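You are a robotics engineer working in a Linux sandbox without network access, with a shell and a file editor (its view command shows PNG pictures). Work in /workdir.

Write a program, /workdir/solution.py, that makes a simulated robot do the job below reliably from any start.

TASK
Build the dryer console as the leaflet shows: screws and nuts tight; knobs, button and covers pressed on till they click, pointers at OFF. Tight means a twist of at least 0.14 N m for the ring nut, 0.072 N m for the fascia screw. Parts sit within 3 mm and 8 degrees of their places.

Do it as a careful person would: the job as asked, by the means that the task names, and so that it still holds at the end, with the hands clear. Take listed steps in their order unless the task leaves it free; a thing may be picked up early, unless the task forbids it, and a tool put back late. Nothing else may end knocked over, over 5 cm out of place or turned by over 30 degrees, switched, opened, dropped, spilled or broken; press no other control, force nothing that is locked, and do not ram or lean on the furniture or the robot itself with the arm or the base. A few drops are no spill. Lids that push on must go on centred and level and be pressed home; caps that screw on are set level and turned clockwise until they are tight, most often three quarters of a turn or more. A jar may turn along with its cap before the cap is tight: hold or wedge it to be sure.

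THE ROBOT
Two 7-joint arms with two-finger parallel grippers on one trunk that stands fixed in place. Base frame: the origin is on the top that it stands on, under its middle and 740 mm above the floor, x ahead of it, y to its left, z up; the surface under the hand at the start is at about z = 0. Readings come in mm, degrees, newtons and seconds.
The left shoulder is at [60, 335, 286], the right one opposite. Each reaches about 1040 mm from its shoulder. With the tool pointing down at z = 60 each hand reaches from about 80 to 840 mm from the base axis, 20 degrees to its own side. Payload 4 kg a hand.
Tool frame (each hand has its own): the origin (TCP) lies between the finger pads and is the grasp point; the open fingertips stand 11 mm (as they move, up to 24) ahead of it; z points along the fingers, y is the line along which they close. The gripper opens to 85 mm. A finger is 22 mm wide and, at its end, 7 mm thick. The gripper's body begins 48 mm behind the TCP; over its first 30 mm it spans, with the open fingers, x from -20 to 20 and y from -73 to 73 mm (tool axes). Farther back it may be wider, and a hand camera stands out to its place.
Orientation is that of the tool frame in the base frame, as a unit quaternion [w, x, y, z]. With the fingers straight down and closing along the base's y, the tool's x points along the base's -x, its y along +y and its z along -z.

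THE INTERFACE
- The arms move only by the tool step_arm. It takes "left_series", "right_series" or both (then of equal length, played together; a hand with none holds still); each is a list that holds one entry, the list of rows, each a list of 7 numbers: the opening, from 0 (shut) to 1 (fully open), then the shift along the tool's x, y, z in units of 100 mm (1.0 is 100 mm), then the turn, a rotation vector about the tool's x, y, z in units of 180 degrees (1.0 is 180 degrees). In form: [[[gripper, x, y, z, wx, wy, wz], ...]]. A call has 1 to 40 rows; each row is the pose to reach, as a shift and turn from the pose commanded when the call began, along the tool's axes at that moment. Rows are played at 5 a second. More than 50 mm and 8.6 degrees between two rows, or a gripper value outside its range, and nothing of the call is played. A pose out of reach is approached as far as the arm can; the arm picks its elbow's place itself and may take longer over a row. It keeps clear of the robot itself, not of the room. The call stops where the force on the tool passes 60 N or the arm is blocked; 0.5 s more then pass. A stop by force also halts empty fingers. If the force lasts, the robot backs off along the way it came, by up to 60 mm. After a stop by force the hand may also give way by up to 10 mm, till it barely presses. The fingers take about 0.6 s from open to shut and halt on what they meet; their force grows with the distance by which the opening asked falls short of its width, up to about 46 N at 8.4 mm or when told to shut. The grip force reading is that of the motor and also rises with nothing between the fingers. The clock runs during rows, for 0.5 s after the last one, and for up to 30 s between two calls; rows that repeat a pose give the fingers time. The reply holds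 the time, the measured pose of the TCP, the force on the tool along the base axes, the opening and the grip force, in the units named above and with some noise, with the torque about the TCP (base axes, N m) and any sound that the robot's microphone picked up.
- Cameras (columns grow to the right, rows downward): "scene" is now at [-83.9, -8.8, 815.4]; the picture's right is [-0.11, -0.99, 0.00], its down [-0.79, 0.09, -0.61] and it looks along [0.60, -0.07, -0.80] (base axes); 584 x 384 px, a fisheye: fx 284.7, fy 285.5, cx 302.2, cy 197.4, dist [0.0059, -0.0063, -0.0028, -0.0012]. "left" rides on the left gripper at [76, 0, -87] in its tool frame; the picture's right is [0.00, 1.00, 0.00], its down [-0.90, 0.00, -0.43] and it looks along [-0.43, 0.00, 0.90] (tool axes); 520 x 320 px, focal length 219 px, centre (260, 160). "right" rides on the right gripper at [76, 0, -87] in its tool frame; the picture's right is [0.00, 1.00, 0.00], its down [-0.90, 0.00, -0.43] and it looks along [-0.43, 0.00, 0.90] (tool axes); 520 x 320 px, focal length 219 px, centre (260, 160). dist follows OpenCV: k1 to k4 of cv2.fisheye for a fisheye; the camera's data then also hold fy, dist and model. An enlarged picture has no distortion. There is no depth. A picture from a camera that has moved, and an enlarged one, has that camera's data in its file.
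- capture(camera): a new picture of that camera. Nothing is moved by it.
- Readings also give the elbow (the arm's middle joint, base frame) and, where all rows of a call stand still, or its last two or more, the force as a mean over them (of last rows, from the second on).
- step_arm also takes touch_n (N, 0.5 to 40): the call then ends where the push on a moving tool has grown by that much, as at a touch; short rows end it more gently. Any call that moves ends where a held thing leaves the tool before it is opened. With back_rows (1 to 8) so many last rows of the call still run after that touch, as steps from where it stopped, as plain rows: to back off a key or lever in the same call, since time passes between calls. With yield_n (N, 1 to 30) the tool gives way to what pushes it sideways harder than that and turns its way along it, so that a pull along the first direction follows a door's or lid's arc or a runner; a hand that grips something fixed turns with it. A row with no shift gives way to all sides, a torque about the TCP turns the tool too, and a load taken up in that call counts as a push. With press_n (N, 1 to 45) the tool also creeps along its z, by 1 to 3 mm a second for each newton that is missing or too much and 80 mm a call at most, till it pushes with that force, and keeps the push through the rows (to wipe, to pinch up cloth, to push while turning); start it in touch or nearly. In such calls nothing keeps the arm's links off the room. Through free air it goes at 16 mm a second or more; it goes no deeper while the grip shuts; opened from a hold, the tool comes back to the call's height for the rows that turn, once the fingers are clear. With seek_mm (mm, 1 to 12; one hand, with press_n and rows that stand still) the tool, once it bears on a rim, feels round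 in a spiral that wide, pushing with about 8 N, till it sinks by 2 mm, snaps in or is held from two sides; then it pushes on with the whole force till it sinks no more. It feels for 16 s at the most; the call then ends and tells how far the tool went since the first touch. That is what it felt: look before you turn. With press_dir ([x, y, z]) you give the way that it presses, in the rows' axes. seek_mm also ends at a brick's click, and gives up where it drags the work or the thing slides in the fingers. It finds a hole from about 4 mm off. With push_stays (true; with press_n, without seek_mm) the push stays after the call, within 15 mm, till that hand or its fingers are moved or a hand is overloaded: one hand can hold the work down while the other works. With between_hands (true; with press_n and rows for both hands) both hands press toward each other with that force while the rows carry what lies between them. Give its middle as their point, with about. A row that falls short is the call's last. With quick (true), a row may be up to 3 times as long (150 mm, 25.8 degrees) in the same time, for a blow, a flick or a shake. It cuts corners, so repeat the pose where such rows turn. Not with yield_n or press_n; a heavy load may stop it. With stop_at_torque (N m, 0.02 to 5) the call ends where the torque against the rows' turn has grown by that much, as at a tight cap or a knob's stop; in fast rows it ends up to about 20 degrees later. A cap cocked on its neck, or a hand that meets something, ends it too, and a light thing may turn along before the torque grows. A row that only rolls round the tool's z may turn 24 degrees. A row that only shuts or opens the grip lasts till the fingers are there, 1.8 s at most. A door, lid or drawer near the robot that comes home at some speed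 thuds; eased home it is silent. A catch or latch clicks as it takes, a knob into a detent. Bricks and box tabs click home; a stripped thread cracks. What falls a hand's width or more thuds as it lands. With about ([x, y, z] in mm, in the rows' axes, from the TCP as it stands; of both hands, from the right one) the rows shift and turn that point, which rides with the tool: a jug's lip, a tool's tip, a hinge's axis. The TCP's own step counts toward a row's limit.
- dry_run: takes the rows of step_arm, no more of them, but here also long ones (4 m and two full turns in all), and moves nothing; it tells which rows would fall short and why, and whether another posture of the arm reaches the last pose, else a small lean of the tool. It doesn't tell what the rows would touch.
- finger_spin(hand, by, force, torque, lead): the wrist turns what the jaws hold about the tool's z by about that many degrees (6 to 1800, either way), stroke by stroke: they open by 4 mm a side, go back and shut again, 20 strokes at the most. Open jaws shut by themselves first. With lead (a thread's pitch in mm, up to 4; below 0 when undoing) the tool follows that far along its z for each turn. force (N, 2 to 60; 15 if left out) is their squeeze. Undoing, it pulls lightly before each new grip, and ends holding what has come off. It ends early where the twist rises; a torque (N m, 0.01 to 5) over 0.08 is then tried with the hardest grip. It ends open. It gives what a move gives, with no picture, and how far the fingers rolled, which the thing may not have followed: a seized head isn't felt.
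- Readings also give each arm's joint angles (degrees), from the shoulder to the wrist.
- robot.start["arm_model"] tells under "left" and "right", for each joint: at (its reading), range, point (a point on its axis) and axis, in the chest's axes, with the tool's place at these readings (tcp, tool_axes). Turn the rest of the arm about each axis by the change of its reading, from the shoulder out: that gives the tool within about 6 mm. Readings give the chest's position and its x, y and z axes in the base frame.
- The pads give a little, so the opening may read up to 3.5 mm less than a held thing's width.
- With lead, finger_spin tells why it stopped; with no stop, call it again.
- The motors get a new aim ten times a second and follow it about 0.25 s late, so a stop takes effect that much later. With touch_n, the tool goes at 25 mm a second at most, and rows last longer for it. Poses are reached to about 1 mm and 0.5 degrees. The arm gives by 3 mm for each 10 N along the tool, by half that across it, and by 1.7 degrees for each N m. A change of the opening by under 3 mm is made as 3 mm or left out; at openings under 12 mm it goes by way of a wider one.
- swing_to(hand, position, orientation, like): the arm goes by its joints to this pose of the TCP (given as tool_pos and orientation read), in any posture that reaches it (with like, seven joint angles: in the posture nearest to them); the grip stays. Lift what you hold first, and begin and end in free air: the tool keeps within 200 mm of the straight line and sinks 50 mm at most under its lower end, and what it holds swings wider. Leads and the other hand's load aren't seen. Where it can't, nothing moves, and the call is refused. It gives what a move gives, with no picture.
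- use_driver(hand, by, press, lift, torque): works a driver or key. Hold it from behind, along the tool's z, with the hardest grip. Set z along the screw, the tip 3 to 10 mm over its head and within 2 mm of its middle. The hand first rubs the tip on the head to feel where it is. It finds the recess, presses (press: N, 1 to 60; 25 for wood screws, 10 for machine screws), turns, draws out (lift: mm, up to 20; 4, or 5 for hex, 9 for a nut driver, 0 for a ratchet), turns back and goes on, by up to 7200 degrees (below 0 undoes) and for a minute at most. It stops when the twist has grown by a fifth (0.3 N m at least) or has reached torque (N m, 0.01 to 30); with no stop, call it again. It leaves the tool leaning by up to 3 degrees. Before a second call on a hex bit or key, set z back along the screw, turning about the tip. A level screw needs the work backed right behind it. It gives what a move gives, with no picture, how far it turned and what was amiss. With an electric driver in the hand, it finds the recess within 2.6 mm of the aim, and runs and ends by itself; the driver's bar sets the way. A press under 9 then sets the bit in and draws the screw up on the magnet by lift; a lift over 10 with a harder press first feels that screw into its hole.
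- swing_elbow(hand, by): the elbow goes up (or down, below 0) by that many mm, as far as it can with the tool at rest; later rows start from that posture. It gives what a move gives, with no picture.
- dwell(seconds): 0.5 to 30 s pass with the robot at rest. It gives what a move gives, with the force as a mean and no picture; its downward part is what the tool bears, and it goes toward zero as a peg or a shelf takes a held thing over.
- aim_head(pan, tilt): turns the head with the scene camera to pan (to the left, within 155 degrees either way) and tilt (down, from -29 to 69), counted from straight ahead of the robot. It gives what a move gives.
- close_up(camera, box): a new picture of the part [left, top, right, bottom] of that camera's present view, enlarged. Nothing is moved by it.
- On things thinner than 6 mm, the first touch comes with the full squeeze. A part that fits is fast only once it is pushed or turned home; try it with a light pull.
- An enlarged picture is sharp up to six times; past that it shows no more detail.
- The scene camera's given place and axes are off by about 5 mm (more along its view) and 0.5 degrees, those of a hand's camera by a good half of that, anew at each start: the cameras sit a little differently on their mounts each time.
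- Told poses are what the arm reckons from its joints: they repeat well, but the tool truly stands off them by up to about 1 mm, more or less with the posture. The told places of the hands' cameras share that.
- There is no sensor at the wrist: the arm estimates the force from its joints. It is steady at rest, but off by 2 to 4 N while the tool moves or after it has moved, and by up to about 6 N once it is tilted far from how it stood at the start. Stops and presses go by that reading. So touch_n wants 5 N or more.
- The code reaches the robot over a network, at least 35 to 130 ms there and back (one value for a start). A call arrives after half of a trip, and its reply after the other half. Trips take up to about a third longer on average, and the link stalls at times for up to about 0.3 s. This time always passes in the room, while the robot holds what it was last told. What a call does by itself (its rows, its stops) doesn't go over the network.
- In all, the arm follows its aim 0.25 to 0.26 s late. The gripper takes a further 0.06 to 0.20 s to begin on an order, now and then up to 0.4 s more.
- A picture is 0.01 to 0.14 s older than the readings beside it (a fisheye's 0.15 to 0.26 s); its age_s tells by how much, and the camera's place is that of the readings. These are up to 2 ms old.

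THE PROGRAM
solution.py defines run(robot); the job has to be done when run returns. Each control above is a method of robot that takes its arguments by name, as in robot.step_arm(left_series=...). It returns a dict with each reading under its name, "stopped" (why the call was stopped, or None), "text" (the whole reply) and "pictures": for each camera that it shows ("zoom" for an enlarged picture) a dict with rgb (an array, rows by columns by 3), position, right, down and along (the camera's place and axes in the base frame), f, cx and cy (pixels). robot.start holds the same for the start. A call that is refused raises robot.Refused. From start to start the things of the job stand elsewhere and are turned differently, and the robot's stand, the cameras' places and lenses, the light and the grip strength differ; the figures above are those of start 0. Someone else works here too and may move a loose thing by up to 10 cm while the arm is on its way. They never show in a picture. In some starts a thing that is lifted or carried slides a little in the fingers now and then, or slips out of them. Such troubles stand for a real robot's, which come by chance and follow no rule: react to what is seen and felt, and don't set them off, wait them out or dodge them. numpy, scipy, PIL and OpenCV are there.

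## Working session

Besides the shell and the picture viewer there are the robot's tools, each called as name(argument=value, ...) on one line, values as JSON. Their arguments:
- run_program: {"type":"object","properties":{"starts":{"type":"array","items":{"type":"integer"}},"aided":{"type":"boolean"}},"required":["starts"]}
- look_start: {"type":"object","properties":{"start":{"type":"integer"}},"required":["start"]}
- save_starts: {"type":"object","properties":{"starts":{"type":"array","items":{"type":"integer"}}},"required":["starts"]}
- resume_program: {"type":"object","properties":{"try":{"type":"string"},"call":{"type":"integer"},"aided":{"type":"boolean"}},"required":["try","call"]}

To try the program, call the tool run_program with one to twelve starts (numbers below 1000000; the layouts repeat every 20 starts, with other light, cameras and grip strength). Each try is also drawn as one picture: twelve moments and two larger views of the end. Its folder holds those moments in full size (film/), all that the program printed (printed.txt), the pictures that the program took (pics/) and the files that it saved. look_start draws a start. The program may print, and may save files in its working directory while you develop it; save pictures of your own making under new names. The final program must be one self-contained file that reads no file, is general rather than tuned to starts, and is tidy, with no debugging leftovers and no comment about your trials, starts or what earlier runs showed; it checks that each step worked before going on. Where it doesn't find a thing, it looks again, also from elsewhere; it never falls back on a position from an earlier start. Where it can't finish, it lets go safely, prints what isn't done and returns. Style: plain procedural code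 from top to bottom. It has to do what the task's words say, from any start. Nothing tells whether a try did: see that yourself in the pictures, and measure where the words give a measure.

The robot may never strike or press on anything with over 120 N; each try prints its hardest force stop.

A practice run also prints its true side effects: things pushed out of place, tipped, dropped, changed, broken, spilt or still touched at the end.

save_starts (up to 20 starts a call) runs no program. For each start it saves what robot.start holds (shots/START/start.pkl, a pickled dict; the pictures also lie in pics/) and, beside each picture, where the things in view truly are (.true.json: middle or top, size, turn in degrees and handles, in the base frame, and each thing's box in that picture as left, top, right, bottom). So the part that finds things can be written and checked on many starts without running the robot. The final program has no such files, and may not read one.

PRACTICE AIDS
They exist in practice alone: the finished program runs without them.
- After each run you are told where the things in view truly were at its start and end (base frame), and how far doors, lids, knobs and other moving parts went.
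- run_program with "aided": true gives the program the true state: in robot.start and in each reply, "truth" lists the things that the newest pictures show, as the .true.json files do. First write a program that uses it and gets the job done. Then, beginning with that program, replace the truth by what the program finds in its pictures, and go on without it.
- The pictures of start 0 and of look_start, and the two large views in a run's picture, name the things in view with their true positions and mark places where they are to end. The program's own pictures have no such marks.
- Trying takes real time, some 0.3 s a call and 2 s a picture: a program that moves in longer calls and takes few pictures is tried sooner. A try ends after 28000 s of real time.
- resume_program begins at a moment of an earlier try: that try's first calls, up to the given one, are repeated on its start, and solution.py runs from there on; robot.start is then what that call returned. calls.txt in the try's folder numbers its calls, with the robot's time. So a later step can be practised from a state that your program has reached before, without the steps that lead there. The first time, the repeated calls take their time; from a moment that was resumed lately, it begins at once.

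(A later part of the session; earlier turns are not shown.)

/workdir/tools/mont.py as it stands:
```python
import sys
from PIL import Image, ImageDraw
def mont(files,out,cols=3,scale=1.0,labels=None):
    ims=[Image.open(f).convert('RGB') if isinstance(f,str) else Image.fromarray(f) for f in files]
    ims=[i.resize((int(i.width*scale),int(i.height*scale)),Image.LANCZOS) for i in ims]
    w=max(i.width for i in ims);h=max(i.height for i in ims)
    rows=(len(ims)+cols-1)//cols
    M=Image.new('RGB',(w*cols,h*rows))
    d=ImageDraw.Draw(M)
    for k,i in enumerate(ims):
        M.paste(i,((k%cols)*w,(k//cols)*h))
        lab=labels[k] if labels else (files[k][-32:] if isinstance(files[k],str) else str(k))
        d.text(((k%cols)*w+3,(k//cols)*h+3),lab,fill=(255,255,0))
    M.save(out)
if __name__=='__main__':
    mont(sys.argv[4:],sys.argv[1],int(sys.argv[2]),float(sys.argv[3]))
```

```bash
cd /workdir && cat src/h_handle.py
```

```text
# ---------------------------------------------------------------- choosing a grip

LEANS = (0, 12, -12, 24, -24)
STAGE_X = (75, 140, 108, 25)    # places on the fascia where one hand can leave a part for the other


def lying(part):
    return tilt_of(part["pose"]) > 45


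def handling(part):
    return SCREW_ON_ITS_SIDE if lying(part) else HANDLING[part["name"]]


def grips(how, aside, lean):
    """The poses that a part can have in the tool frame."""
    tips = how["tips"] + 7 * abs(np.sin(np.radians(lean)))
    grasp = DOWN @ shift(x=aside) @ turn(y=lean) @ shift(z=-tip_length(how["width"]))
    return [inverse(how["base"] @ shift(z=tips) @ turn(z=yaw) @ grasp) for yaw in how["yaws"]]


def squared(name, target, held):
    """The target, turned as far as the part allows so that the fingers close along the console."""
    if name in KEYED or tilt_of(target) > 45 or tilt_of(inverse(held) @ DOWN) > 45:
        return target
    return target @ turn(z=90 - yaw_of(inverse(held) @ DOWN))


def choices(part, seat):
    """Where on the housing a part can go next, the best first, with the heights of mouth and stop there."""
    how, seats = handling(part), [seat]
    if lying(part):
        seats = [shift(x, 0, seat[2, 3]) @ turn(z=bearing([x, 0]) + yaw) for x in {SCREW_X, seat[0, 3]} for yaw in range(-50, 51, 10)]
    stages = [shift(x, 0, FASCIA_Z) @ inverse(how["base"]) for x in STAGE_X]
    if WANTED["fascia"] or (level_at(part["pose"][:3, 3]) == FASCIA_Z and not lying(part)):
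        stages = []
    return [(seats, how["mouth"], how["stop"])] + [([stage], 2., 0.) for stage in stages]


def room_at(pose, width, floor, obstacles):
    """The hand's clearance at a pose; the floor that its fingertips work on doesn't count."""
    points = carry(pose, hand_points(width))
    near = np.linalg.norm(points[:, :2] - pose[:2, 3], axis=1) < 70
    points[near, 2] = np.maximum(points[near, 2], floor + 5)
    return clearance(points, obstacles)


def rate(part, way, strict):
    """The cost of a way to take a part and set it down; not a number if it can't be done so."""
    hand, width = way["hand"], handling(part)["width"]
    pick = part["pose"] @ inverse(way["held"])
    place = raised(PLACE["housing"] @ way["target"] @ inverse(way["held"]), way["stop"])
    if not all(in_reach(hand, pose) and (awkwardness(hand, pose) < 130 or lying(part) or not strict) for pose in (pick, place)):
        return np.nan
    stands_up = tilt_of(place @ DOWN) > 45
    if stands_up and not (tilt_of(place @ DOWN) < 80 and way["held"][0, 3] < -15.5 and way["target"][0, 3] * SIDE[hand] > 0):
        return np.nan
    rooms = [room_at(pick, way["width"], level_at(part["pose"][:3, 3]), things(but=part)),
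             room_at(place, width + 8, level_at(place[:3, 3]) * (not WANTED["fascia"]), things(but=part)) + 2 * (not stands_up)]
    stretch = sum(np.linalg.norm(pose[:2, 3] - SHOULDER[hand][:2]) for pose in (pick, place))
    cost = awkwardness(hand, pick) + awkwardness(hand, place) / 2 + stretch / 2 - 15 * np.minimum(rooms, 9).sum()
    return cost if min(rooms) > (2.5 if strict else .5) else np.nan


def plan(part, seat, whim):
    """The best way to take a part toward its seat. whim varies the choice from try to try."""
    how = handling(part)
    for lean, strict, (targets, mouth, stop), gap, aside in product(LEANS, (True, False), choices(part, seat), (6, 3), how["asides"]):
        ways = [dict(hand=hand, held=held, width=how["width"] + 2 * gap, target=squared(part["name"], target, held), mouth=mouth, stop=stop)
                for hand, held, target in product(HANDS, grips(how, aside, lean), targets)]
        costs = np.array([rate(part, way, strict) for way in ways])
        if not np.isnan(costs).all():
            return ways[np.nanargmin(costs + np.random.default_rng(whim).normal(0, 60 * (whim > 0), len(ways)))]
    lose(part, part["pose"][:3, 3])
    raise Mishap("no grip on it is free")


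# ---------------------------------------------------------------- taking and setting down

def approach(robot, part, seat, whim):
    """Brings a hand over a part and looks at it from there. Returns the way to take it."""
    way = plan(part, seat, whim)
    for _ in range(3):
        travel(robot, way["hand"], raised(part["pose"] @ inverse(way["held"]), 45), way["width"])
        see_part(robot, way["hand"], part)
        if tilt_of(part["pose"]) < 2.5:
            part["pose"] = settled(part["name"], part["pose"])
        way = plan(part, seat, whim)
        hover = raised(part["pose"] @ inverse(way["held"]), 45)
        if apart(tool(way["hand"]), hover) < 12 and angle_between(tool(way["hand"]), hover) < 30:
            return way
    raise Mishap("its pose isn't clear")


def feel_down(robot, hand, goal, beyond=0.):
    """Goes gently down to a pose or somewhat beyond. Returns how far above that pose the hand ends."""
    move(robot, hand, raised(goal, -beyond), touch_n=7)
    return tool(hand)[2, 3] - goal[2, 3]


def take(robot, part, way):
    """Grips a part. Returns its pose in the tool frame."""
    hand, how = way["hand"], handling(part)
    grasp = part["pose"] @ inverse(way["held"])
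    on_floor = lying(part) or part["name"] == "ring nut"
    move(robot, hand, raised(grasp, min(SHAPES[part["name"]]["face"] - how["tips"] + 6, 20)), grip=way["width"])
    if feel_down(robot, hand, grasp, 3.5 * on_floor) > 3:
        raise Mishap("the fingers came down on something")
    if on_floor:
        move(robot, hand, raised(tool(hand), 1.))
    if abs(set_grip(robot, hand, 0) - how["width"]) > 2:
        set_grip(robot, hand, way["width"])
        raise Mishap("the fingers didn't close on it")
    held = way["held"].copy()
    held[[0, 2], 3] = (inverse(tool(hand)) @ part["pose"])[[0, 2], 3]
    return held


def line_up(robot, hand, name, held, target, heights):
    """Brings a held part down over its target, looking at both on the way. Returns its pose in the tool frame."""
    for attempt in range(3):
        travel(robot, hand, raised(PLACE["housing"] @ target @ inverse(held), heights[0]))
        for height in heights:
            if height < heights[0] and feel_down(robot, hand, raised(PLACE["housing"] @ target @ inverse(held), height)) > 2.5:
                break
            point = carry(PLACE["housing"] @ target, [0, 0, height + 5])
            view = look(robot, hand, point, min(SHAPES[name]["size"] + 30, 110))
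            held = see_held(view, name, held)
            view["covers"].append((view["tool"] @ held, SHAPES[name]))
            if not see_housing(view, point) and (name != "fascia" or height == heights[-1]):
                break
        else:
            return held
        survey(robot, hand, *viewpoint_for(point)[1:] if attempt else (tool(hand)[0, 3] - 40, tool(hand)[1, 3]))
    raise Mishap("it can't be lined up")


def lower(robot, hand, goal, clear):
    """Lowers a part to its goal; where it catches, it is tried a little to each side."""
    tries = [(0, 0, 0)] + [(r * np.cos(a), r * np.sin(a), r * np.sin(2.4 * a))
                           for r in (1.2, 2.2) for a in np.radians([0, 180, 90, 270, 45, 225, 135, 315])]
    for x, y, yaw in tries:
        aim = shift(x, y) @ shift(*goal[:3, 3]) @ turn(z=yaw) @ shift(*-goal[:3, 3]) @ goal
        move(robot, hand, raised(aim, clear))
        gap = feel_down(robot, hand, aim, 3.)
        if gap < 2.2:
            return
        clear = gap + 2.5
        move(robot, hand, raised(tool(hand), 2.5))
    raise Mishap("it doesn't go into its place")


def release(robot, hand, name):
    set_grip(robot, hand, opening(hand) + 8, 2)
    move(robot, hand, raised(tool(hand), 45))


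def bring(robot, part, seat, whim):
    """Takes a part and sets it on its seat, or on a place from which it can go there next."""
    name, way = part["name"], approach(robot, part, seat, whim)
    hand, target, mouth, stop, origin = way["hand"], way["target"], way["mouth"], way["stop"], part["pose"]
    held = take(robot, part, way)
    try:
        held = line_up(robot, hand, name, held, target, (mouth + 24, mouth + 4))
        lower(robot, hand, raised(PLACE["housing"] @ target @ inverse(held), stop), mouth - stop + 2.5)
    except Mishap:
        lose(part, tool(hand)[:3, 3])
        if holding(hand):
            travel(robot, hand, raised(origin @ inverse(held), 40))
            feel_down(robot, hand, origin @ inverse(held), 6.)
            release(robot, hand, name)
            LOST[-1] = origin[:3, 3]
        raise
    release(robot, hand, name)
    part["pose"] = raised(PLACE["housing"] @ target, stop)
    see_part(robot, hand, part, lambda view, name, *rest: fit(view, SHAPES[name], *rest))


def is_on(part, seat):
    """Whether a part stands on its seat, as far down as it goes by itself."""
    name, offset = part["name"], inverse(PLACE["housing"] @ seat) @ part["pose"]
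    true_turn = abs(wrap(yaw_of(offset), 360 if name in KEYED else SHAPES[name]["period"] or 1)) < 7
    return np.linalg.norm(offset[:2, 3]) < 2.5 and offset[2, 3] < HANDLING[name]["stop"] + 3 and tilt_of(offset) < 7 and true_turn


# ---------------------------------------------------------------- making parts fast

def hand_over(robot, part, height, width):
    """Brings the nearest hand that reaches a part over it, with its wrist in the middle of its range. Returns that hand."""
    point = carry(part["pose"], [0, 0, height + tip_length(width)])
    hands = [hand for hand in HANDS if in_reach(hand, hand_pose(point, 180))]
    if not hands:
        raise Trouble(f"the {part['name']} is out of reach")
    hand = min(hands, key=lambda hand: apart(tool(hand), part["pose"]))
    travel(robot, hand, hand_pose(point, 180 + azimuth(hand, point)), width)
    return hand


def run_down(robot, hand, width):
    """Spins a loose screw or nut down its thread with a light grip."""
    angles = [*range(-24, -121, -24), *range(-120, 121, 24), *range(120, -1, -24)]
    grips = [width + 10] * 5 + [width - 2.5] * 11 + [width + 10] * 6
    for _ in range(8):
        play(robot, hand, [turn(z=angle) for angle in angles], grips)


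def tighten(robot, part, seat):
    """Turns a screw or nut with the fingertips until the twist says that it is tight and it is seen to be down."""
    name, width = part["name"], HANDLING[part["name"]]["width"]
    torque, pitch = {"fascia screw": (.1, .8), "ring nut": (.2, 1.)}[name]
    tight = False
    for _ in range(8):
        hand = hand_over(robot, part, 45, width + 10)
        see_part(robot, hand, part)
        if not is_on(part, seat):
            raise Mishap("it has left its seat")
        loose = (inverse(PLACE["housing"] @ seat) @ part["pose"])[2, 3] > 2.5
        if tight and not loose:
            return
        grasp = hand_pose([*part["pose"][:2, 3], FASCIA_Z + tip_length(width)], hand_terms(hand, tool(hand))[3])
        move(robot, hand, raised(grasp, 14))
        if feel_down(robot, hand, grasp, 4.) > 3:
            raise Mishap("the fingers came down on something")
        move(robot, hand, raised(tool(hand), 1.))
        if loose:
            run_down(robot, hand, width)
        for _ in range(5):
            reply = note(robot.finger_spin(hand=hand, by=720, force=15, torque=torque, lead=pitch))
            GRIP[hand] = opening(hand)
            if reply["stopped"]:
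                break
        tight = "twist" in (reply["stopped"] or "")
        part["pose"] = PLACE["housing"] @ seat
    raise Mishap("it doesn't get tight")


def press(robot, part, seat):
    """Pushes a part on with the shut fingertips until it clicks."""
    top = {"control knob": 26., "start button": 13., "end cover": 22.}[part["name"]]
    hand = hand_over(robot, part, top + 25, 0)
    home = hand_pose(carry(PLACE["housing"] @ seat, [0, 0, top + tip_length(0)]), yaw_of(PLACE["housing"]) + 90)
    move(robot, hand, raised(home, 10))
    touch = feel_down(robot, hand, home, 3.)
    clicked = False
    for depth in np.arange(2, 24, 2):
        reply = move(robot, hand, raised(home, touch - depth), rest=1)
        clicked = "snap" in str(reply.get("heard"))
        if clicked or reply["stopped"] or READINGS[hand + "_force"][2] > 48:
            break
    move(robot, hand, raised(home, 8), step=4.)
    down = clicked or feel_down(robot, hand, home, 3.) < 1.2
    move(robot, hand, raised(home, 35), grip=50)
    part["pose"] = PLACE["housing"] @ seat
    see_part(robot, hand, part)
    if not (down and is_on(part, seat)):
        raise Mishap("it hasn't clicked on")
```

```bash
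cd /workdir && cat src/i_job.py src/z_dev.py; cat tools/ed.py; ls src tools
```

```text
# ---------------------------------------------------------------- the job

# The leaflet's steps: each part with its seat on the housing.
STEPS = [(name, shift(x, 0, FLOOR_Z)) for name, x in SEAT_X.items()] + [("fascia", shift(z=RIM_Z))] \
    + [("fascia screw", shift(x, 0, 27.5)) for x in (-SCREW_X, SCREW_X)] \
    + [("ring nut", shift(SEAT_X[name], 0, FASCIA_Z)) for name in ROTARY] \
    + [("start button", shift(SEAT_X["start switch"], 0, 40.5))] \
    + [("control knob", shift(SEAT_X[name], 0, 40.)) for name in ROTARY] \
    + [("end cover", shift(x, 0, 26.)) for x in (-SCREW_X, SCREW_X)]
FASTENING = {"fascia screw": tighten, "ring nut": tighten, "start button": press, "control knob": press, "end cover": press}


def prepare(robot):
    """Readies both arms and their cameras, and finds the housing, the trays and the leaflet."""
    note(robot.start)
    for name, _ in STEPS:
        WANTED[name] = WANTED.get(name, 0) + 1
    for hand, point in (("left", (500, 330, 280)), ("right", (520, -330, 310))):
        GRIP[hand] = 85.
        mount_as_told(robot, hand)
        swing(robot, hand, hand_pose(point, 180, (0, -10)))
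        calibrate(robot, hand)
    for count, viewpoint in enumerate(VIEWPOINTS, 1):
        survey(robot, *viewpoint, screws=viewpoint[0] == "left")
        if count >= 4 and "housing" in PLACE and "leaflet" in PLACE:
            return
    raise Trouble("the housing or the leaflet's stand isn't to be seen")


def back_off(robot):
    """Takes both hands up from the work."""
    for hand in HANDS:
        if tool(hand)[2, 3] < LEVELS[0]:
            move(robot, hand, raised(tool(hand), LEVELS[0] - tool(hand)[2, 3]))


def install(robot, name, seat):
    """Fits one part, and goes at it again where an attempt goes wrong."""
    mishaps = 0
    for _ in range(12):
        try:
            part = find(robot, name)
            if not is_on(part, seat):
                bring(robot, part, seat, mishaps)
            if is_on(part, seat):
                if name in FASTENING:
                    FASTENING[name](robot, part, seat)
                forget(part)
                return add_to_housing(name, seat)
        except Mishap as mishap:
            print(f"{name}: {mishap}; trying again")
            mishaps += 1
            back_off(robot)
    raise Trouble(f"the {name} can't be fitted")


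def run(robot):
    done = 0
    try:
        prepare(robot)
        for name, seat in STEPS:
            install(robot, name, seat)
            done += 1
        print("The console is built.")
    except (Trouble, Mishap, robot.Refused) as trouble:
        print(f"Stopped: {trouble}. Not done: {', '.join(name for name, _ in STEPS[done:])}.")
    back_off(robot)


# ================================================================ development only
import pickle as _pickle, time as _time, sys as _sys, traceback as _tb
np.set_printoptions(precision=2, suppress=True, linewidth=170)
_LOG = open("log.txt", "a")
_R = [None]
def say(*a):
    print(*a, file=_LOG, flush=True)
class Logged:
    def __init__(self, robot):
        self._r, self.start, self.Refused, self.n, self.t0, self.t = robot, robot.start, robot.Refused, 0, _time.time(), 0
        _R[0] = self
    def __getattr__(self, name):
        def call(**k):
            self.n += 1
            try:
                r = getattr(self._r, name)(**k)
            except self.Refused as e:
                say(self.n, name, "REFUSED", e); raise
            h = k.get("hand") or k.get("camera") or ("left" if "left_series" in k else "right")
            opt = {a: b for a, b in k.items() if not a.endswith("_series") and a not in ("hand", "position", "orientation", "like", "camera")}
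            f = _sys._getframe(1); who = []
            while f and len(who) < 2:
                if f.f_code.co_name not in ("play", "move", "call", "set_grip", "<lambda>", "snap", "look", "_w"): who.append(f.f_code.co_name)
                f = f.f_back
            if h + "_tool_pos" in r:
                _pickle.dump((self.n, name, h, k, {a: b for a, b in r.items() if a not in ("pictures", "truth")}), open("moves.pkl", "ab"))
                self.t = r['time']
                extra = [f"{a}:{b}" for a, b in r.items() if not a.startswith(("left_", "right_", "chest", "head pan")) and "joints allow" not in a and a not in ("text", "time", "stopped", "truth", "pictures") and not a.startswith("stopped")]
                say(self.n, f"t={r['time']} rt={_time.time() - self.t0:.0f}", "<".join(who), name, h[0], len(k[h + "_series"][0]) if h + "_series" in k else "", opt or "", r[h + "_tool_pos"], "F", r[h + "_force"], "w", r[h + "_grip_width"], r[h + "_finger_force"], "j", [round(j) for j in r[h + "_joint angles"]], ("STOP " + r["stopped"][:150]) if r["stopped"] else "", *extra)
            return r
        return call
def keep(name, thing):
    def strip(t):
        if isinstance(t, dict): return {k: strip(v) for k, v in t.items() if k not in ("image", "fields", "drawn")}
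        if isinstance(t, (list, tuple)): return type(t)(strip(v) for v in t)
        return t
    _pickle.dump(strip(thing), open(name + ".pkl", "wb"))
_NAMES = {id(s): n for n, s in SHAPES.items()}
_fit0, _count = fit, [0]
def fit(view, shape, prior, sigma, axes=None):
    pose, q = _fit0(view, shape, prior, sigma, axes)
    who = _sys._getframe(1).f_code.co_name
    if view["rgb"].shape[1] < 600 and who != "fit_lying_screw":
        _tag(view)
        name = _NAMES.get(id(shape), "?")
        a = prior if axes is None else axes
        say("   fit", view["tag"], name, f"q={q:.2f}", as_vector(pose).round(1), "d", as_vector(inverse(a) @ pose @ inverse(prior) @ a).round(1), "W" * (max(sigma[:3]) > 3))
        colour = (0, 255, 255) if max(sigma[:3]) > 3 else (255, 0, 0)
        for p in visible_edges(view, shape, pose)[1]:
            cv2.circle(view["drawn"], tuple(int(x) for x in ((p - .5) * 16).round()), 8, colour, -1, cv2.LINE_AA, 4)
        cv2.imwrite(view["tag"] + ".jpg", view["drawn"][..., ::-1])
        view["fits"].append((name, prior, sigma, axes, pose, q, list(view["covers"]), shape if name == "housing" else None))
        keep(view["tag"], view)
    return pose, q
def _tag(view):
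    if "tag" not in view:
        _count[0] += 1; view["tag"] = f"v{_count[0]:03d}"; view["drawn"] = view["rgb"].copy(); view["fits"] = []
        cv2.putText(view["drawn"], str(_count[0]), (4, 22), 0, .8, (255, 255, 0), 2)
_fls0 = fit_lying_screw
def fit_lying_screw(view, point, level, doubt):
    pose, q = _fls0(view, point, level, doubt); _tag(view)
    say("   speck", view["tag"], point.round(0), f"q={q:.2f}", as_vector(pose).round(1))
    for p in visible_edges(view, SHAPES["fascia screw"], pose)[1]:
        cv2.circle(view["drawn"], tuple(int(x) for x in ((p - .5) * 16).round()), 8, (255, 0, 0), -1, cv2.LINE_AA, 4)
    cv2.imwrite(view["tag"] + ".jpg", view["drawn"][..., ::-1]); view["point"] = point; view["level"] = level; keep(view["tag"], view)
    return pose, q
_pan0, _pans = panorama, [0]
def panorama(robot, hand):
    v = _pan0(robot, hand); _pans[0] += 1
    keep(f"p{_pans[0]:02d}", v); cv2.imwrite(f"p{_pans[0]:02d}.jpg", v["rgb"][..., ::-1]); return v
_survey0 = survey
def survey(robot, hand, x, y, **k):
    _survey0(robot, hand, x, y, **k)
    say(f"   SURVEY p{_pans[0]:02d}", {k[:7]: as_vector(p)[[0, 1, 5]].round(0).tolist() for k, p in PLACE.items()}, [(p["name"][:9], *p["pose"][:2, 3].round().astype(int).tolist(), round(p["match"], 2)) for p in LOOSE])
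_plan0 = plan
def plan(part, seat, whim):
    t = _time.process_time(); w = _plan0(part, seat, whim)
    say("   plan", w["hand"], "w", w["width"], "hand", hand_terms(w["hand"], part["pose"] @ inverse(w["held"])).round(0), "target", as_vector(w["target"]).round(0), f"{_time.process_time() - t:.1f}s"); return w
_back0 = back_off
def back_off(robot):
    e = _sys.exc_info()[1]
    if e: say("!! MISHAP", e)
    _back0(robot)
_install0 = install
def _state():
    return dict(MOUNT=MOUNT, PLACE=PLACE, LOOSE=LOOSE, WANTED=WANTED, GRIP=GRIP, LOST=LOST, READINGS=READINGS, call=_R[0].n)
def install(robot, name, seat):
    k = [i for i, s in enumerate(STEPS) if s[1] is seat][0]
    keep(f"s{k:02d}", _state())
    say(f"== step {k} {name} call {_R[0].n} t={_R[0].t}")
    _install0(robot, name, seat)
def resume(robot, path, k, last=99):
    import glob
    robot = Logged(robot)
    s = _pickle.load(open(glob.glob(f"/workdir/runs/{path}*/s{k:02d}.pkl")[0], "rb"))
    MOUNT.update(s["MOUNT"]); PLACE.update(s["PLACE"]); LOOSE[:] = s["LOOSE"]; GRIP.update(s["GRIP"]); READINGS.update(s["READINGS"]); robot.n = s["call"]
    WANTED.update(s["WANTED"])
    for name, seat in STEPS[:k]:
        add_to_housing(name, seat)
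    WANTED.update(s["WANTED"])
    try:
        for name, seat in STEPS[k:last]: install(robot, name, seat)
    except Exception: say(_tb.format_exc()); print(_tb.format_exc()[-300:])
    back_off(robot)
_run0 = run
def run(robot):
    try: _run0(Logged(robot))
    except Exception: say(_tb.format_exc()); raise
def sub(p,*pairs):
    s=open('/workdir/src/'+p).read()
    for a,b in pairs:
        assert a in s,(p,a)
        s=s.replace(a,b)
    open('/workdir/src/'+p,'w').write(s)
def block(p,a,b,new):
    s=open('/workdir/src/'+p).read(); i=s.index(a); j=s.index(b,i+1) if b else len(s)
    open('/workdir/src/'+p,'w').write(s[:i]+new+s[j:])
src:
a_geom.py
b_shapes.py
c_motion.py
d_vision.py
e_search.py
f_world.py
g_travel.py
h_handle.py
i_job.py
t_a.py
z_dev.py

tools:
base.py
bundle.py
ed.py
lg.sh
m.sh
m1.py
m2.py
m3.py
meas.py
mont.py
mv.py
sc.py
sc_old.py
st.sh
sv.py
t8.py
vv.sh
```

```bash
cd /workdir && cat tools/st.sh tools/lg.sh tools/vv.sh tools/t8.py tools/base.py src/t_a.py; ls runs | tail -12; tools/st.sh 025_start2 "== step 7" "== step 9" 220 | head -120
```

```text
#!/bin/bash
# st.sh run from-pattern to-pattern [width]
/workdir/tools/lg.sh $1 450 | sed -n "/$2/,/$3/p" | grep -v SURVEY | sed -E 's/(left|right) hand out of reach, approached as far as the arm can/OOR/; s/ t=[0-9.]+//; s/\(1 is at the shoulder\)//; s/fascia screw/screw/; s/<(bring|install)//; s/STOP stopped in row [0-9]* \([a-z]* hand\):/STOP/' | cut -c1-${4:-150}
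#!/bin/bash
# lg.sh run  : short log
sed -E 's/ rt=[0-9]+//; s/ j \[[^]]*\]//; s/step_arm //; s/ +/ /g; s/\[ /[/g; s/\. / /g; s/\.\]/]/g; s/\{.touch_n.: [0-9]+\}/T/; s/([0-9]), /\1 /g' $(ls -d /workdir/runs/$1*|head -1)/log.txt | sed -E 's/STOP stopped in row [0-9]* \([a-z]* hand\): the force on the tool changed by as much as was asked[^:]*(heard|$)/TOUCH \1/' | cut -c1-${2:-190}
#!/bin/bash
# vv.sh run cols scale [numbers...] : montage of overlays
d=$(ls -d /workdir/runs/$1*|head -1); c=$2; s=$3; shift 3; rm -f /workdir/view/a.png; cd $d
if [ $# = 0 ]; then f=$(ls v*.jpg); else f=""; for n in "$@"; do f="$f $(printf v%03d.jpg $n)"; done; fi
python3 /workdir/tools/mont.py /workdir/view/a.png $c $s $f 2>&1 | tail -1
import sys,time; sys.path.insert(0,'/workdir/tools')
from sv import *
import os
np.set_printoptions(precision=1,suppress=True,linewidth=170)
P=pickle.load(open('/workdir/view/pans.pkl','rb'))
n=int(sys.argv[1])
for name,_ in STEPS: WANTED[name]=WANTED.get(name,0)+1
f=f'/workdir/view/world{n}.pkl'
if not os.path.exists(f):
    WANTED['fascia screw']=0
    for k in ('right_pan','right_pan2','left_pan2','left_pan'):
        v=revive(P[n][k]); hand=k.split('_')[0]; v['covers']=[(p,s|dict(rest=np.eye(4))) for p,s in v['covers']]
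        for name in ('housing',TRAYS[hand])+(('leaflet',) if k=='left_pan2' else ()): note_fixture(v,name)
        note_parts(None,hand,v)
    pickle.dump((PLACE,LOOSE),open(f,'wb')); WANTED['fascia screw']=2
a,b=pickle.load(open(f,'rb')); PLACE.update(a); LOOSE[:]=b
for yaw,p in ((-21,(299.5,198.4,0)),(150,(392,150,4))): remember('fascia screw',upright(p,yaw)@LYING_SCREW,.7)
for name,seat in STEPS:
    parts=[p for p in LOOSE if p['name']==name and p['match']>.55]
    if not parts: print(name,'MISSING'); add_to_housing(name,seat); continue
    part=max(parts,key=lambda p:p['match'])
    for i in range(4):
        t=time.time()
        try: w=plan(part,seat,0)
        except Mishap as e: print(name,e,time.time()-t); break
        print(name,w['hand'],w['width'],hand_terms(w['hand'],part['pose']@inverse(w['held'])).round(),'->',as_vector(w['target']).round(),hand_terms(w['hand'],PLACE['housing']@w['target']@inverse(w['held'])).round(),f'{time.time()-t:.1f}s')
        part['pose']=raised(PLACE['housing']@w['target'],w['stop'])
        if is_on(part,seat): break
    forget(part); add_to_housing(name,seat)
import numpy as np, cv2, pickle, time, os
from scipy.spatial.transform import Rotation as Rot

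def q2R(q):
    return Rot.from_quat([q[1], q[2], q[3], q[0]]).as_matrix()
def R2q(R):
    x, y, z, w = Rot.from_matrix(R).as_quat()
    return [float(w), float(x), float(y), float(z)]
def Rz(a): return Rot.from_euler('z', a, degrees=True).as_matrix()
def Ry(a): return Rot.from_euler('y', a, degrees=True).as_matrix()
def Rx(a): return Rot.from_euler('x', a, degrees=True).as_matrix()
DOWN = np.diag([-1., 1., -1.])
def down(yaw=0., tilt=0.):
    return Rz(yaw) @ DOWN @ Ry(tilt)
CAM = np.array([76., 0., -87.])
def save(name, pic):
    cv2.imwrite(name + '.png', pic['rgb'][:, :, ::-1])
    pickle.dump(pic, open(name + '.pkl', 'wb'))
def swing(robot, hand, p, R, **k):
    return robot.swing_to(hand=hand, position=[float(v) for v in p], orientation=R2q(R), **k)
def look(robot, hand, target, dist, yaw=0., pitch=0.):
    """camera looks at target from dist; pitch 0 is straight down"""
    R = down(yaw, 25.5 - pitch)
    a = R @ np.array([-0.4305, 0, 0.9026])
    c = np.array(target, float) - a * dist
    return swing(robot, hand, c - R @ CAM, R)
def proj(pic, P):
    d = np.asarray(P, float) - pic['position']
    z = d @ pic['along']
    return np.stack([pic['cx'] + pic['f'] * (d @ pic['right']) / z, pic['cy'] + pic['f'] * (d @ pic['down']) / z], -1)
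def zoom_at(robot, hand, pic, P, k, name):
    u, v = proj(pic, P)
    w, h = 260 / k, 160 / k
    u = min(max(u, w), 520 - w); v = min(max(v, h), 320 - h)
    r = robot.close_up(camera=hand, box=[float(u - w), float(v - h), float(u + w), float(v + h)])
    save(name, r['pictures']['zoom'])
    return r['pictures']['zoom']
CMD={}
def goto(robot,hand,p,R,g,step=30.,ang=7.,hold=0,**k):
    p0,R0=CMD[hand]; p=np.array(p,float)
    d=R0.T@(p-p0); w=Rot.from_matrix(R0.T@R).as_rotvec(degrees=True)
    n=int(max(1,np.ceil(np.linalg.norm(d)/step),np.ceil(np.linalg.norm(w)/ang)))
    rows=[[g/85.]+list(d*(i+1)/n/100)+list(w*(i+1)/n/180) for i in range(n)]
    rows+=[rows[-1]]*hold
    r=robot.step_arm(**{hand+'_series':[[[float(x) for x in q] for q in rows]]},**k)
    CMD[hand]=(p,R) if not r['stopped'] else (np.array(r[hand+'_tool_pos']),R)
    return r
def sw(robot,hand,p,R,**k):
    r=swing(robot,hand,p,R,**k); CMD[hand]=(np.array(p,float),R); return r
def brief(r,h):
    print(r['time'],r['stopped'],r[h+'_tool_pos'],'F',r[h+'_force'],'T',r[h+'_wrist_torque'],'w',r[h+'_grip_width'],r[h+'_finger_force'],[k+':'+str(r[k]) for k in r if not k.startswith(('left_','right_','chest','head')) and k not in('text','time','stopped','truth','pictures')],list(r.get('pictures',{})))
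def run(robot):
    robot = Logged(robot)
    s = _pickle.load(open("/workdir/runs/025_start0/s07.pkl", "rb"))
    MOUNT.update(s["MOUNT"]); PLACE.update(s["PLACE"]); GRIP.update(right=0, left=16); READINGS.update(s["READINGS"]); note(robot.start)
    def pic(n):
        v = look(robot, "right", [540, -340, 40], 25); cv2.imwrite(f"v{n:03d}.jpg", v["rgb"][..., ::-1])
    pic(1)
    set_grip(robot, "right", 16.7, 2); pic(2)
    robot.dwell(seconds=1); pic(3)
    move(robot, "right", raised(tool("right"), 45)); pic(4)
024_start1
024_start2
024_start3
025_start0
025_start1
025_start2
025_start3
025_start4
025_start5
025_start6
025_start7
026_start0
== step 7 screw call 143
 plan right w 20.7 hand [300 9 25 180 0 0] target [-212 0 28 0 0 150] 0.1s
144 travel<approach r 13 [298.8 8.6 71.4] F [-0.2 -1.3 2.9] w 20.4 0.1 
 speck v034 [288 9 4] q=0.73 [279.9 8.2 1.7 -107.9 -5.7 -138 ]
 plan right w 20.7 hand [299 10 25 186 -0 0] target [-212 0 28 0 0 150] 0.1s
146 take r 1 [299.8 10.1 43.7] F [0.4 -0.3 1.2] w 20.4 0.1 
147 feel_down<take r 1 T [298.6 9.4 24.5] F [-0.9 -0.4 4.5] w 20.4 0.1 TOUCH 
148 take r 1 [299.0 10.5 25.1] F [0.2 0.1 2.0] w 20.4 0.1 
149 take r 1 [299.0 10.5 25.1] F [0.3 0.1 2.1] w 9.2 47.0 
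150 travel<line_up r 24 [422.8 -457.0 85.4] F [-0.9 -2.6 2.6] w 8.8 46.2 
 fit v035 screw q=0.59 [433.3 -443 61.1 -2 -0.8 -127.5] d [0 -0 0.1 0 -2 0.2] 
 fit v035 housing q=0.81 [460.2 -231.4 -1 0.4 0.4 82.6] d [0.3 -0.2 -0.8 0.5 0 0 ] 
152 feel_down<line_up r 1 T [421.8 -455.7 64.6] F [-1.8 -1.1 5.4] w 8.8 46.7 
 fit v036 screw q=0.56 [432.6 -441.4 40.7 -2.3 -0.5 -127.4] d [0 0.1 0 0 -1 0 ] 
 fit v036 housing q=0.80 [460.8 -231 -0.8 0.4 0.4 82.6] d [0.6 -0.7 -0.7 0.5 0 -0 ] 
154 lower r 1 [422.8 -456.3 63.6] F [-0.8 -2.2 3.0] w 8.8 47.0 
155 feel_down<lower r 1 T [423.1 -455.7 54.1] F [-2.0 -1.5 7.3] w 8.8 46.5 
156 release r 2 [423.1 -455.7 54.1] F [-1.9 -0.9 2.5] w 16.8 0.0 
157 release r 1 [423.2 -455.6 97.4] F [-1.2 -0.5 3.4] w 16.8 0.0 
 fit v037 housing q=0.80 [460.8 -232.6 0.1 0.1 0.1 82.7] d [-1.7 -0.8 0.1 0.1 -0 0.1] 
 fit v037 screw q=0.73 [433 -443.3 33.1 -0.1 0.1 -127.3] d [0.9 -0.5 0 -0 0 0 ] 
159 travel<hand_over r 21 [432.7 -442.9 102.5] F [-1.5 0.7 3.3] w 19.5 0.1 
 fit v038 housing q=0.72 [461.7 -232.2 0.8 0.1 0.1 82.5] d [0.5 -0.2 0.8 0.1 0 -0.2] 
 fit v038 screw q=0.49 [434.3 -442.6 33.8 -0.1 0.1 -127.5] d [-0.9 0.8 -0.1 0 0 0 ] 
 fit v038 screw q=0.49 [433.9 -442.1 32.3 1.8 0.3 -127.5] d [-1 0.2 -1.6 0.5 1.5 0 ] W
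161 tighten r 1 [435.1 -443.4 76.8] F [-1.8 -0.8 4.4] w 19.5 0.1 
162 feel_down<tighten r 1 T [434.1 -442.1 62.4] F [-1.9 0.0 3.9] w 19.5 0.1 TOUCH 
163 tighten r 1 [434.1 -442.1 63.1] F [0.9 0.5 3.2] w 19.5 0.1 
164 run_down<tighten r 22 [434.1 -442.7 62.9] F [0.2 -0.7 2.2] w 18.9 0.1 
165 run_down<tighten r 22 [434.5 -442.3 63.1] F [-2.0 -1.4 1.5] w 18.9 0.1 
166 run_down<tighten r 22 [434.4 -443.5 62.7] F [1.2 0.7 2.4] w 18.9 0.0 
167 run_down<tighten r 22 [434.6 -442.4 63.0] F [-0.1 -0.8 2.8] w 18.9 0.1 
168 run_down<tighten r 22 [434.8 -442.6 63.3] F [-0.6 0.7 1.9] w 18.9 0.1 
169 run_down<tighten r 22 [434.1 -443.0 62.7] F [1.2 -0.3 1.9] w 18.9 0.1 
170 run_down<tighten r 22 [434.5 -442.6 63.0] F [-1.8 -1.0 1.4] w 18.9 0.1 
171 run_down<tighten r 22 [434.3 -443.2 63.0] F [-0.7 0.0 2.6] w 18.5 0.0 
172 tighten finger_spin r {'by': 720 'force': 15 'torque': 0.1 'lead': 0.8} [432.6 -442.5 62.3] F [-0.8 -1.2 1.3] w 14.5 0.0 STOP the twist at the wrist rose to the torque asked for fingers rolled:305.0 strokes:5
173 travel<hand_over r 12 [433.9 -441.5 97.3] F [1.1 0.0 1.8] w 18.5 0.0 
 fit v039 housing q=0.74 [461.2 -232.3 1 -0 0 82.4] d [-0.1 0.9 1 0 0 -0.1] 
 fit v039 screw q=0.64 [433.2 -442.7 28.5 -0 -0 82.4] d [-0.3 -0 0 -0 -0 -0 ] 
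 fit v039 screw q=0.68 [433.7 -442.7 28.8 -1 -1.5 82.4] d [-0.2 -0.6 0.2 -1.6 -0.4 0 ] W
== step 8 screw call 174
 plan left w 20.7 hand [287 55 25 186 -0 0] target [212 0 28 0 0 50] 0.1s
175 travel<approach l 12 [287.3 54.9 70.8] F [1.5 -0.8 -0.5] w 20.4 0.1 
 speck v040 [276 53 4] q=0.75 [267.7 53 1.7 -107.9 -5.7 -138 ]
 plan left w 20.7 hand [287 55 25 186 -0 0] target [212 0 28 0 0 50] 0.1s
177 take l 1 [286.8 54.1 44.6] F [0.8 -1.5 -0.3] w 20.4 0.0 
178 feel_down<take l 1 T [287.1 54.6 24.4] F [-0.2 -0.2 2.3] w 20.4 0.2 TOUCH 
179 take l 1 [286.8 54.8 25.2] F [0.3 -0.4 1.1] w 20.4 0.1 
180 take l 1 [286.8 54.9 25.1] F [0.3 -0.5 1.1] w 8.8 46.9 
181 travel<line_up l 20 [477.8 -7.7 87.0] F [0.4 0.2 -1.2] w 8.8 46.9 
 fit v041 screw q=0.71 [490 -20.1 62.9 0.7 -0.3 132.8] d [-0.2 -0.1 -0.4 0 -0.8 0.1] 
 fit v041 housing q=0.91 [459.8 -231.7 0.9 0.1 0.3 82.5] d [0.6 1.3 0.4 0.3 0.1 0.1] 
183 feel_down<line_up l 1 T [475.9 -8.7 66.7] F [-0.4 -1.0 -0.5] w 8.8 46.5 
 fit v042 screw q=0.68 [487.3 -21.3 42.7 2.1 -0.4 132.3] d [0.2 -0 -0.2 0 -1.2 0.1] 
 fit v042 housing q=0.88 [459.8 -231.9 0.7 0.1 0.2 82.5] d [-0.2 -0.1 0.3 0.2 0.1 0 ] 
185 lower l 1 [475.9 -8.9 64.0] F [-0.3 -1.0 -1.0] w 8.8 47.0 
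186 feel_down<lower l 1 T [475.5 -8.8 56.0] F [-1.1 0.1 4.5] w 8.8 47.2 
187 release l 2 [475.6 -8.9 56.0] F [0.2 -1.0 0.4] w 16.8 0.2 
188 release l 2 [474.9 -8.5 98.8] F [1.3 -1.6 -0.6] w 16.8 0.1 
 fit v043 housing q=0.90 [460.3 -231.8 1.6 -0 0.1 82.6] d [0.2 -0.1 1.3 0.1 0.1 0.1] 
 fit v043 screw q=0.78 [487.2 -21.4 34.3 0 0.1 132.6] d [0.4 0.2 0 0 0 -0 ] 
190 travel<hand_over l 13 [487.8 -21.8 103.5] F [0.9 -1.7 -1.6] w 19.5 0.0 
 fit v044 housing q=0.85 [460.5 -232 0.5 0 0.1 82.6] d [-0.2 -0.3 0.4 0.1 0 0 ] 
 fit v044 screw q=0.68 [488.2 -22.3 33.4 0.1 0.1 132.6] d [-1 -0.1 -0 -0 -0 0 ] 
192 tighten l 1 [488.6 -22.6 77.3] F [0.0 -0.9 -0.6] w 19.5 0.0 
193 feel_down<tighten l 1 T [488.7 -22.1 62.3] F [2.5 -1.5 0.4] w 19.5 0.1 TOUCH 
194 tighten l 1 [488.5 -22.3 63.0] F [1.7 -1.0 -0.2] w 19.5 0.1 
195 run_down<tighten l 22 [488.0 -22.4 62.8] F [-1.2 -1.0 -1.4] w 18.5 0.1 
196 run_down<tighten l 22 [487.8 -22.4 63.3] F [0.2 -2.0 -1.0] w 18.9 0.1 
197 run_down<tighten l 22 [488.4 -22.0 63.4] F [-0.3 -0.6 -0.9] w 18.9 0.0 
198 run_down<tighten l 22 [488.0 -21.6 63.3] F [-0.1 -1.7 -1.8] w 18.9 0.0 
199 run_down<tighten l 22 [488.3 -22.5 63.1] F [1.1 -0.7 -0.6] w 18.9 0.0 
200 run_down<tighten l 22 [487.8 -22.5 63.5] F [0.7 -1.5 -1.4] w 18.9 0.1 
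201 run_down<tighten l 22 [488.0 -22.4 63.3] F [0.6 -1.1 -1.9] w 18.5 0.1 
202 run_down<tighten l 22 [488.8 -22.4 63.1] F [-0.1 0.6 -1.0] w 18.5 0.0 
203 tighten finger_spin l {'by': 720 'force': 15 'torque': 0.1 'lead': 0.8} [487.6 -22.7 62.5] F [-0.3 -1.9 -0.7] w 14.5 0.0 STOP the twist at the wrist rose to the torque asked for fingers rolled:255.0 strokes:4
204 travel<hand_over l 9 [487.5 -21.9 97.5] F [-1.4 -0.6 -0.7] w 18.5 0.1 
 fit v045 housing q=0.86 [460.8 -231.8 -0 0.1 0.1 82.6] d [0.3 -0.2 -0.1 0.1 0 0 ] 
 fit v045 screw q=0.72 [488 -21.9 27.4 0 0.1 82.6] d [-0.3 0.1 0 -0 -0 0 ] 
== step 9 ring nut call 205
```

```bash
cd /workdir && tools/st.sh 025_start4 "== step 7" "== step 9" 190 | grep -v run_down | head -90
```

```text
== step 7 screw call 154
 plan right w 20.7 hand [469 106 29 300 -0 -0] target [-212 0 28 0 0 130] 0.1s
155 travel<travel l 5 [469.3 505.6 240.1] F [0.1 -0.7 -2.0] w 85.2 0.1 
156 travel<approach r 11 [469.0 104.5 76.1] F [1.3 0.4 0.0] w 20.4 0.2 
 speck v037 [475 96 8] q=0.58 [479.1 88.4 5.7 -35.6 -70 -45.6]
 plan right w 20.7 hand [468 104 29 306 -0 -0] target [-212 0 28 0 0 130] 0.1s
158 take r 1 [468.2 104.5 48.5] F [-0.2 -0.2 -0.1] w 20.4 0.0 
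159 feel_down<take r 1 T [467.3 103.5 28.1] F [-0.2 -0.4 5.4] w 20.4 0.1 
160 take r 1 [467.3 103.4 28.1] F [0.6 0.3 3.8] w 20.4 0.1 
161 take r 1 [467.2 103.6 28.2] F [0.7 0.4 3.2] w 8.9 43.8 
162 travel<line_up r 26 [418.3 -475.4 85.7] F [0.1 2.2 0.9] w 8.9 44.0 
 fit v038 screw q=0.63 [433.6 -467.3 61.7 -0.2 -0.5 -150.2] d [-0.2 0.1 0.1 -0 -0.1 -0.2] 
 fit v038 housing q=0.75 [469.6 -258.1 -0.1 0.3 0.2 80.3] d [0.4 -0.9 -0.1 0.3 -0 0.2] 
164 feel_down<line_up r 1 T [419.5 -475.6 66.7] F [-0.1 3.0 0.7] w 8.9 43.9 
 fit v039 screw q=0.61 [433.8 -467.3 42.5 -2.5 -0.4 -149.6] d [0.1 0 0.1 -0 -1.5 -0.1] 
 fit v039 housing q=0.78 [470.2 -257.8 -0.3 0.2 0.2 80.2] d [0.3 -0 -0.2 0.3 0 -0.2] 
166 lower r 1 [418.1 -475.5 64.1] F [0.6 1.8 0.6] w 8.9 43.9 
167 feel_down<lower r 1 T [419.1 -475.3 55.3] F [-0.5 -0.4 4.8] w 8.9 43.8 
168 release r 2 [419.1 -475.2 55.3] F [0.1 0.8 0.5] w 17.5 0.0 
169 release r 2 [419.0 -475.1 99.0] F [0.0 1.1 -1.5] w 17.5 0.2 
 fit v040 housing q=0.80 [471 -258.6 -0.1 0.1 0.1 79.9] d [-0.6 -0.2 -0.1 0.1 -0 -0.2] 
 fit v040 screw q=0.65 [433.7 -467.3 32.9 -0.1 0.1 -150.1] d [0.2 -0.2 0 -0 0 -0 ] 
 fit v040 screw q=0.65 [433.4 -467.2 33.6 0.2 1.2 -150.1] d [0.4 -0.3 0.7 -0.7 0.5 0 ] W
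171 travel<hand_over r 19 [434.0 -467.4 101.6] F [1.0 -0.1 1.9] w 17.5 0.1 
 fit v041 housing q=0.72 [470.5 -258.1 0 -0 -0 80 ] d [0.3 0.2 -0 -0 -0 0.1] 
 fit v041 screw q=0.53 [434.3 -466.9 32.9 0.1 0 -150 ] d [-0.7 0.4 -0.1 -0 0 -0 ] 
 fit v041 screw q=0.53 [433.6 -466.3 31.1 1.6 0.8 -150 ] d [-0.4 -0.4 -1.9 -0.3 1.2 0 ] W
173 tighten r 1 [434.5 -467.6 76.9] F [1.1 -0.3 1.6] w 17.5 0.0 
174 feel_down<tighten r 1 T [434.1 -466.9 62.1] F [0.7 0.4 2.1] w 17.5 0.1 TOUCH 
175 tighten r 1 [434.2 -466.9 63.2] F [0.9 0.6 0.9] w 17.5 0.2 
184 tighten finger_spin r {'by': 720 'force': 15 'torque': 0.1 'lead': 0.8} [433.5 -466.1 62.4] F [-0.1 1.2 -0.1] w 14.4 0.0 STOP the twist at the wrist rose to the torque asked for fingers 
185 travel<hand_over r 9 [434.0 -466.9 96.6] F [0.3 1.8 0.9] w 18.5 0.1 
 fit v042 housing q=0.57 [469.7 -257.9 -0 -0 -0 80.2] d [0.1 0.2 -0 -0 -0 0.2] 
 fit v042 screw q=0.69 [433.6 -466.5 27.5 -0 -0 80.2] d [0.3 0.1 -0 -0 -0 -0 ] 
== step 8 screw call 186
 plan right w 20.7 hand [292 -15 26 354 3 24] target [87 0 40 0 -76 0] 8.2s
187 travel<approach r 23 [332.3 -144.2 201.8] F [1.3 -0.7 -0.1] w 21.1 0.0 
188 travel<approach r 11 [292.7 -15.6 71.2] F [-0.1 1.9 -0.3] w 21.1 0.0 
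 speck v043 [285 -15 4] q=0.28 [293.9 -15.6 1.7 -4 -75.9 -5.1]
!! MISHAP it isn't where it was
190 back_off<back_off r 1 [292.4 -16.0 115.0] F [2.1 2.3 -1.0] w 21.1 0.1 
191 travel<travel r 22 [434.5 -335.0 230.5] F [-0.6 1.8 -0.7] w 21.1 0.0 
192 travel<travel r 6 [469.6 -414.4 239.8] F [1.6 0.8 -0.5] w 21.1 0.1 
193 travel<survey l 15 [339.6 -14.9 310.9] F [0.0 -0.2 -0.8] w 85.2 0.1 
 speck v044 [473 162 4] q=0.25 [468.5 162 5.7 107.9 -5.7 138 ]
 speck v045 [553 161 4] q=0.35 [538.6 158.3 5.7 107.9 -5.7 138 ]
 speck v046 [271 307 4] q=0.33 [267.5 309.2 1.7 95 -25.5 121.7]
 speck v047 [290 -15 4] q=0.70 [293.6 -15.5 1.7 -4 -75.9 -5.1]
 plan right w 20.7 hand [292 -15 26 354 3 24] target [87 0 40 0 -76 0] 7.9s
203 travel<travel l 12 [470.8 400.7 238.4] F [-0.5 -0.4 -0.9] w 85.2 0.1 
204 travel<approach r 21 [326.6 -94.7 209.0] F [1.7 0.1 0.1] w 21.1 0.0 
205 travel<approach r 8 [292.5 -16.0 70.5] F [1.2 1.5 -0.6] w 21.1 0.0 
 speck v048 [285 -15 4] q=0.28 [294.2 -15.4 1.7 -4 -75.9 -5.1]
!! MISHAP it isn't where it was
207 back_off<back_off r 1 [292.5 -16.3 115.4] F [0.8 1.5 -1.2] w 21.1 0.1 
208 travel<travel r 22 [436.5 -334.9 231.0] F [0.0 1.1 -0.4] w 21.1 0.1 
209 travel<travel r 6 [470.2 -414.5 240.6] F [0.2 2.9 -0.5] w 21.1 0.0 
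210 travel<survey l 12 [341.3 -15.9 309.0] F [0.6 -0.3 -0.7] w 85.2 0.0 
 speck v049 [473 162 4] q=0.31 [467.9 161.4 5.7 107.9 -5.7 138 ]
 speck v050 [288 -14 4] q=0.70 [293.4 -16 1.7 0 -76 0 ]
 plan right w 20.7 hand [294 -16 26 360 0 12] target [87 0 40 0 -76 0] 4.3s
218 travel<travel l 12 [470.7 400.7 242.0] F [0.8 -0.8 -1.2] w 85.2 0.0 
219 travel<approach r 19 [338.0 -114.8 209.8] F [0.4 0.7 0.0] w 21.1 0.0 
220 travel<approach r 9 [292.6 -15.8 71.5] F [0.4 0.2 1.0] w 21.1 0.2 
 speck v051 [285 -16 4] q=0.70 [293.7 -15.6 1.7 -4 -75.9 -5.1]
 plan right w 20.7 hand [292 -15 26 354 3 24] target [87 0 40 0 -76 0] 7.8s
222 take r 3 [292.2 -16.0 45.4] F [1.2 1.8 0.7] w 21.1 0.1 
223 feel_down<take r 1 T [291.4 -15.8 28.8] F [1.8 1.5 0.2] w 21.1 0.0 TOUCH 
224 take r 1 [291.8 -15.7 30.3] F [1.5 1.6 0.0] w 21.1 0.0 
225 take r 1 [292.1 -15.6 30.8] F [1.7 1.2 1.8] w 0.0 33.7 
226 take r 1 [291.9 -15.7 29.6] F [1.2 1.1 0.4] w 20.9 0.1 
!! MISHAP the fingers didn't close on it
227 back_off<back_off r 2 [292.0 -15.7 116.0] F [-0.1 1.7 -0.9] w 20.9 0.0 
 plan right w 20.7 hand [292 -15 26 354 3 24] target [87 0 40 0 -76 0] 8.0s
228 travel<approach r 1 [291.4 -15.1 70.1] F [2.0 0.5 -0.3] w 20.9 0.1 
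 speck v052 [286 -15 4] q=0.28 [294.5 -13.1 1.7 -15.9 -74.8 -20.4]
!! MISHAP it isn't where it was
230 back_off<back_off r 1 [291.5 -15.5 116.3] F [0.7 1.2 -0.9] w 20.9 0.1 
231 travel<travel r 22 [435.8 -334.8 230.0] F [-0.1 2.0 -1.8] w 20.9 0.0 
232 travel<travel r 6 [470.4 -414.6 240.3] F [0.1 2.3 0.6] w 20.9 0.1 
233 travel<survey l 12 [339.6 -15.0 310.1] F [0.7 0.1 -1.3] w 85.2 0.1 
 speck v053 [473 162 4] q=0.26 [468.2 162.1 5.7 107.9 -5.7 138 ]
 speck v054 [548 162 4] q=0.36 [537.8 162.1 5.7 107.9 -5.7 138 ]
 speck v055 [271 307 4] q=0.32 [268.4 309 1.7 95 -25.5 121.7]
 speck v056 [291 -12 4] q=0.70 [294.6 -13.9 1.7 -11.9 -75.3 -15.3]
 plan right w 14.7 hand [267 -5 26 162 -7 -23] target [87 0 40 0 -76 0] 7.6s
243 travel<travel l 12 [472.8 400.2 238.9] F [0.4 -0.3 -1.9] w 85.2 0.0 
244 travel<approach r 15 [267.4 -4.3 70.9] F [-0.4 -0.6 0.1] w 14.9 0.1 
 speck v057 [287 -11 4] q=0.69 [294.3 -13.9 1.7 -11.9 -75.3 -15.3]
 plan right w 14.7 hand [267 -5 26 162 -7 -23] target [87 0 40 0 -76 0] 7.8s
```

```bash
cd /workdir && ls runs/025_start4 | head -30; ls runs/025_start4/film; python3 tools/mont.py view/a.png 2 1 runs/025_start4/p03.jpg runs/025_start6/p03.jpg
```

```text
calls.txt
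film
film.png
log.txt
moves.pkl
p01.jpg
p01.pkl
p02.jpg
p02.pkl
p03.jpg
p03.pkl
p04.jpg
p04.pkl
p05.jpg
p05.pkl
p06.jpg
p06.pkl
p07.jpg
p07.pkl
p08.jpg
p08.pkl
p09.jpg
p09.pkl
p10.jpg
p10.pkl
p11.jpg
p11.pkl
p12.jpg
p12.pkl
p13.jpg
00_0s.png
01_47s.png
02_86s.png
03_110s.png
04_144s.png
05_181s.png
06_224s.png
07_282s.png
08_369s.png
09_446s.png
10_560s.png
11_656s.png
```

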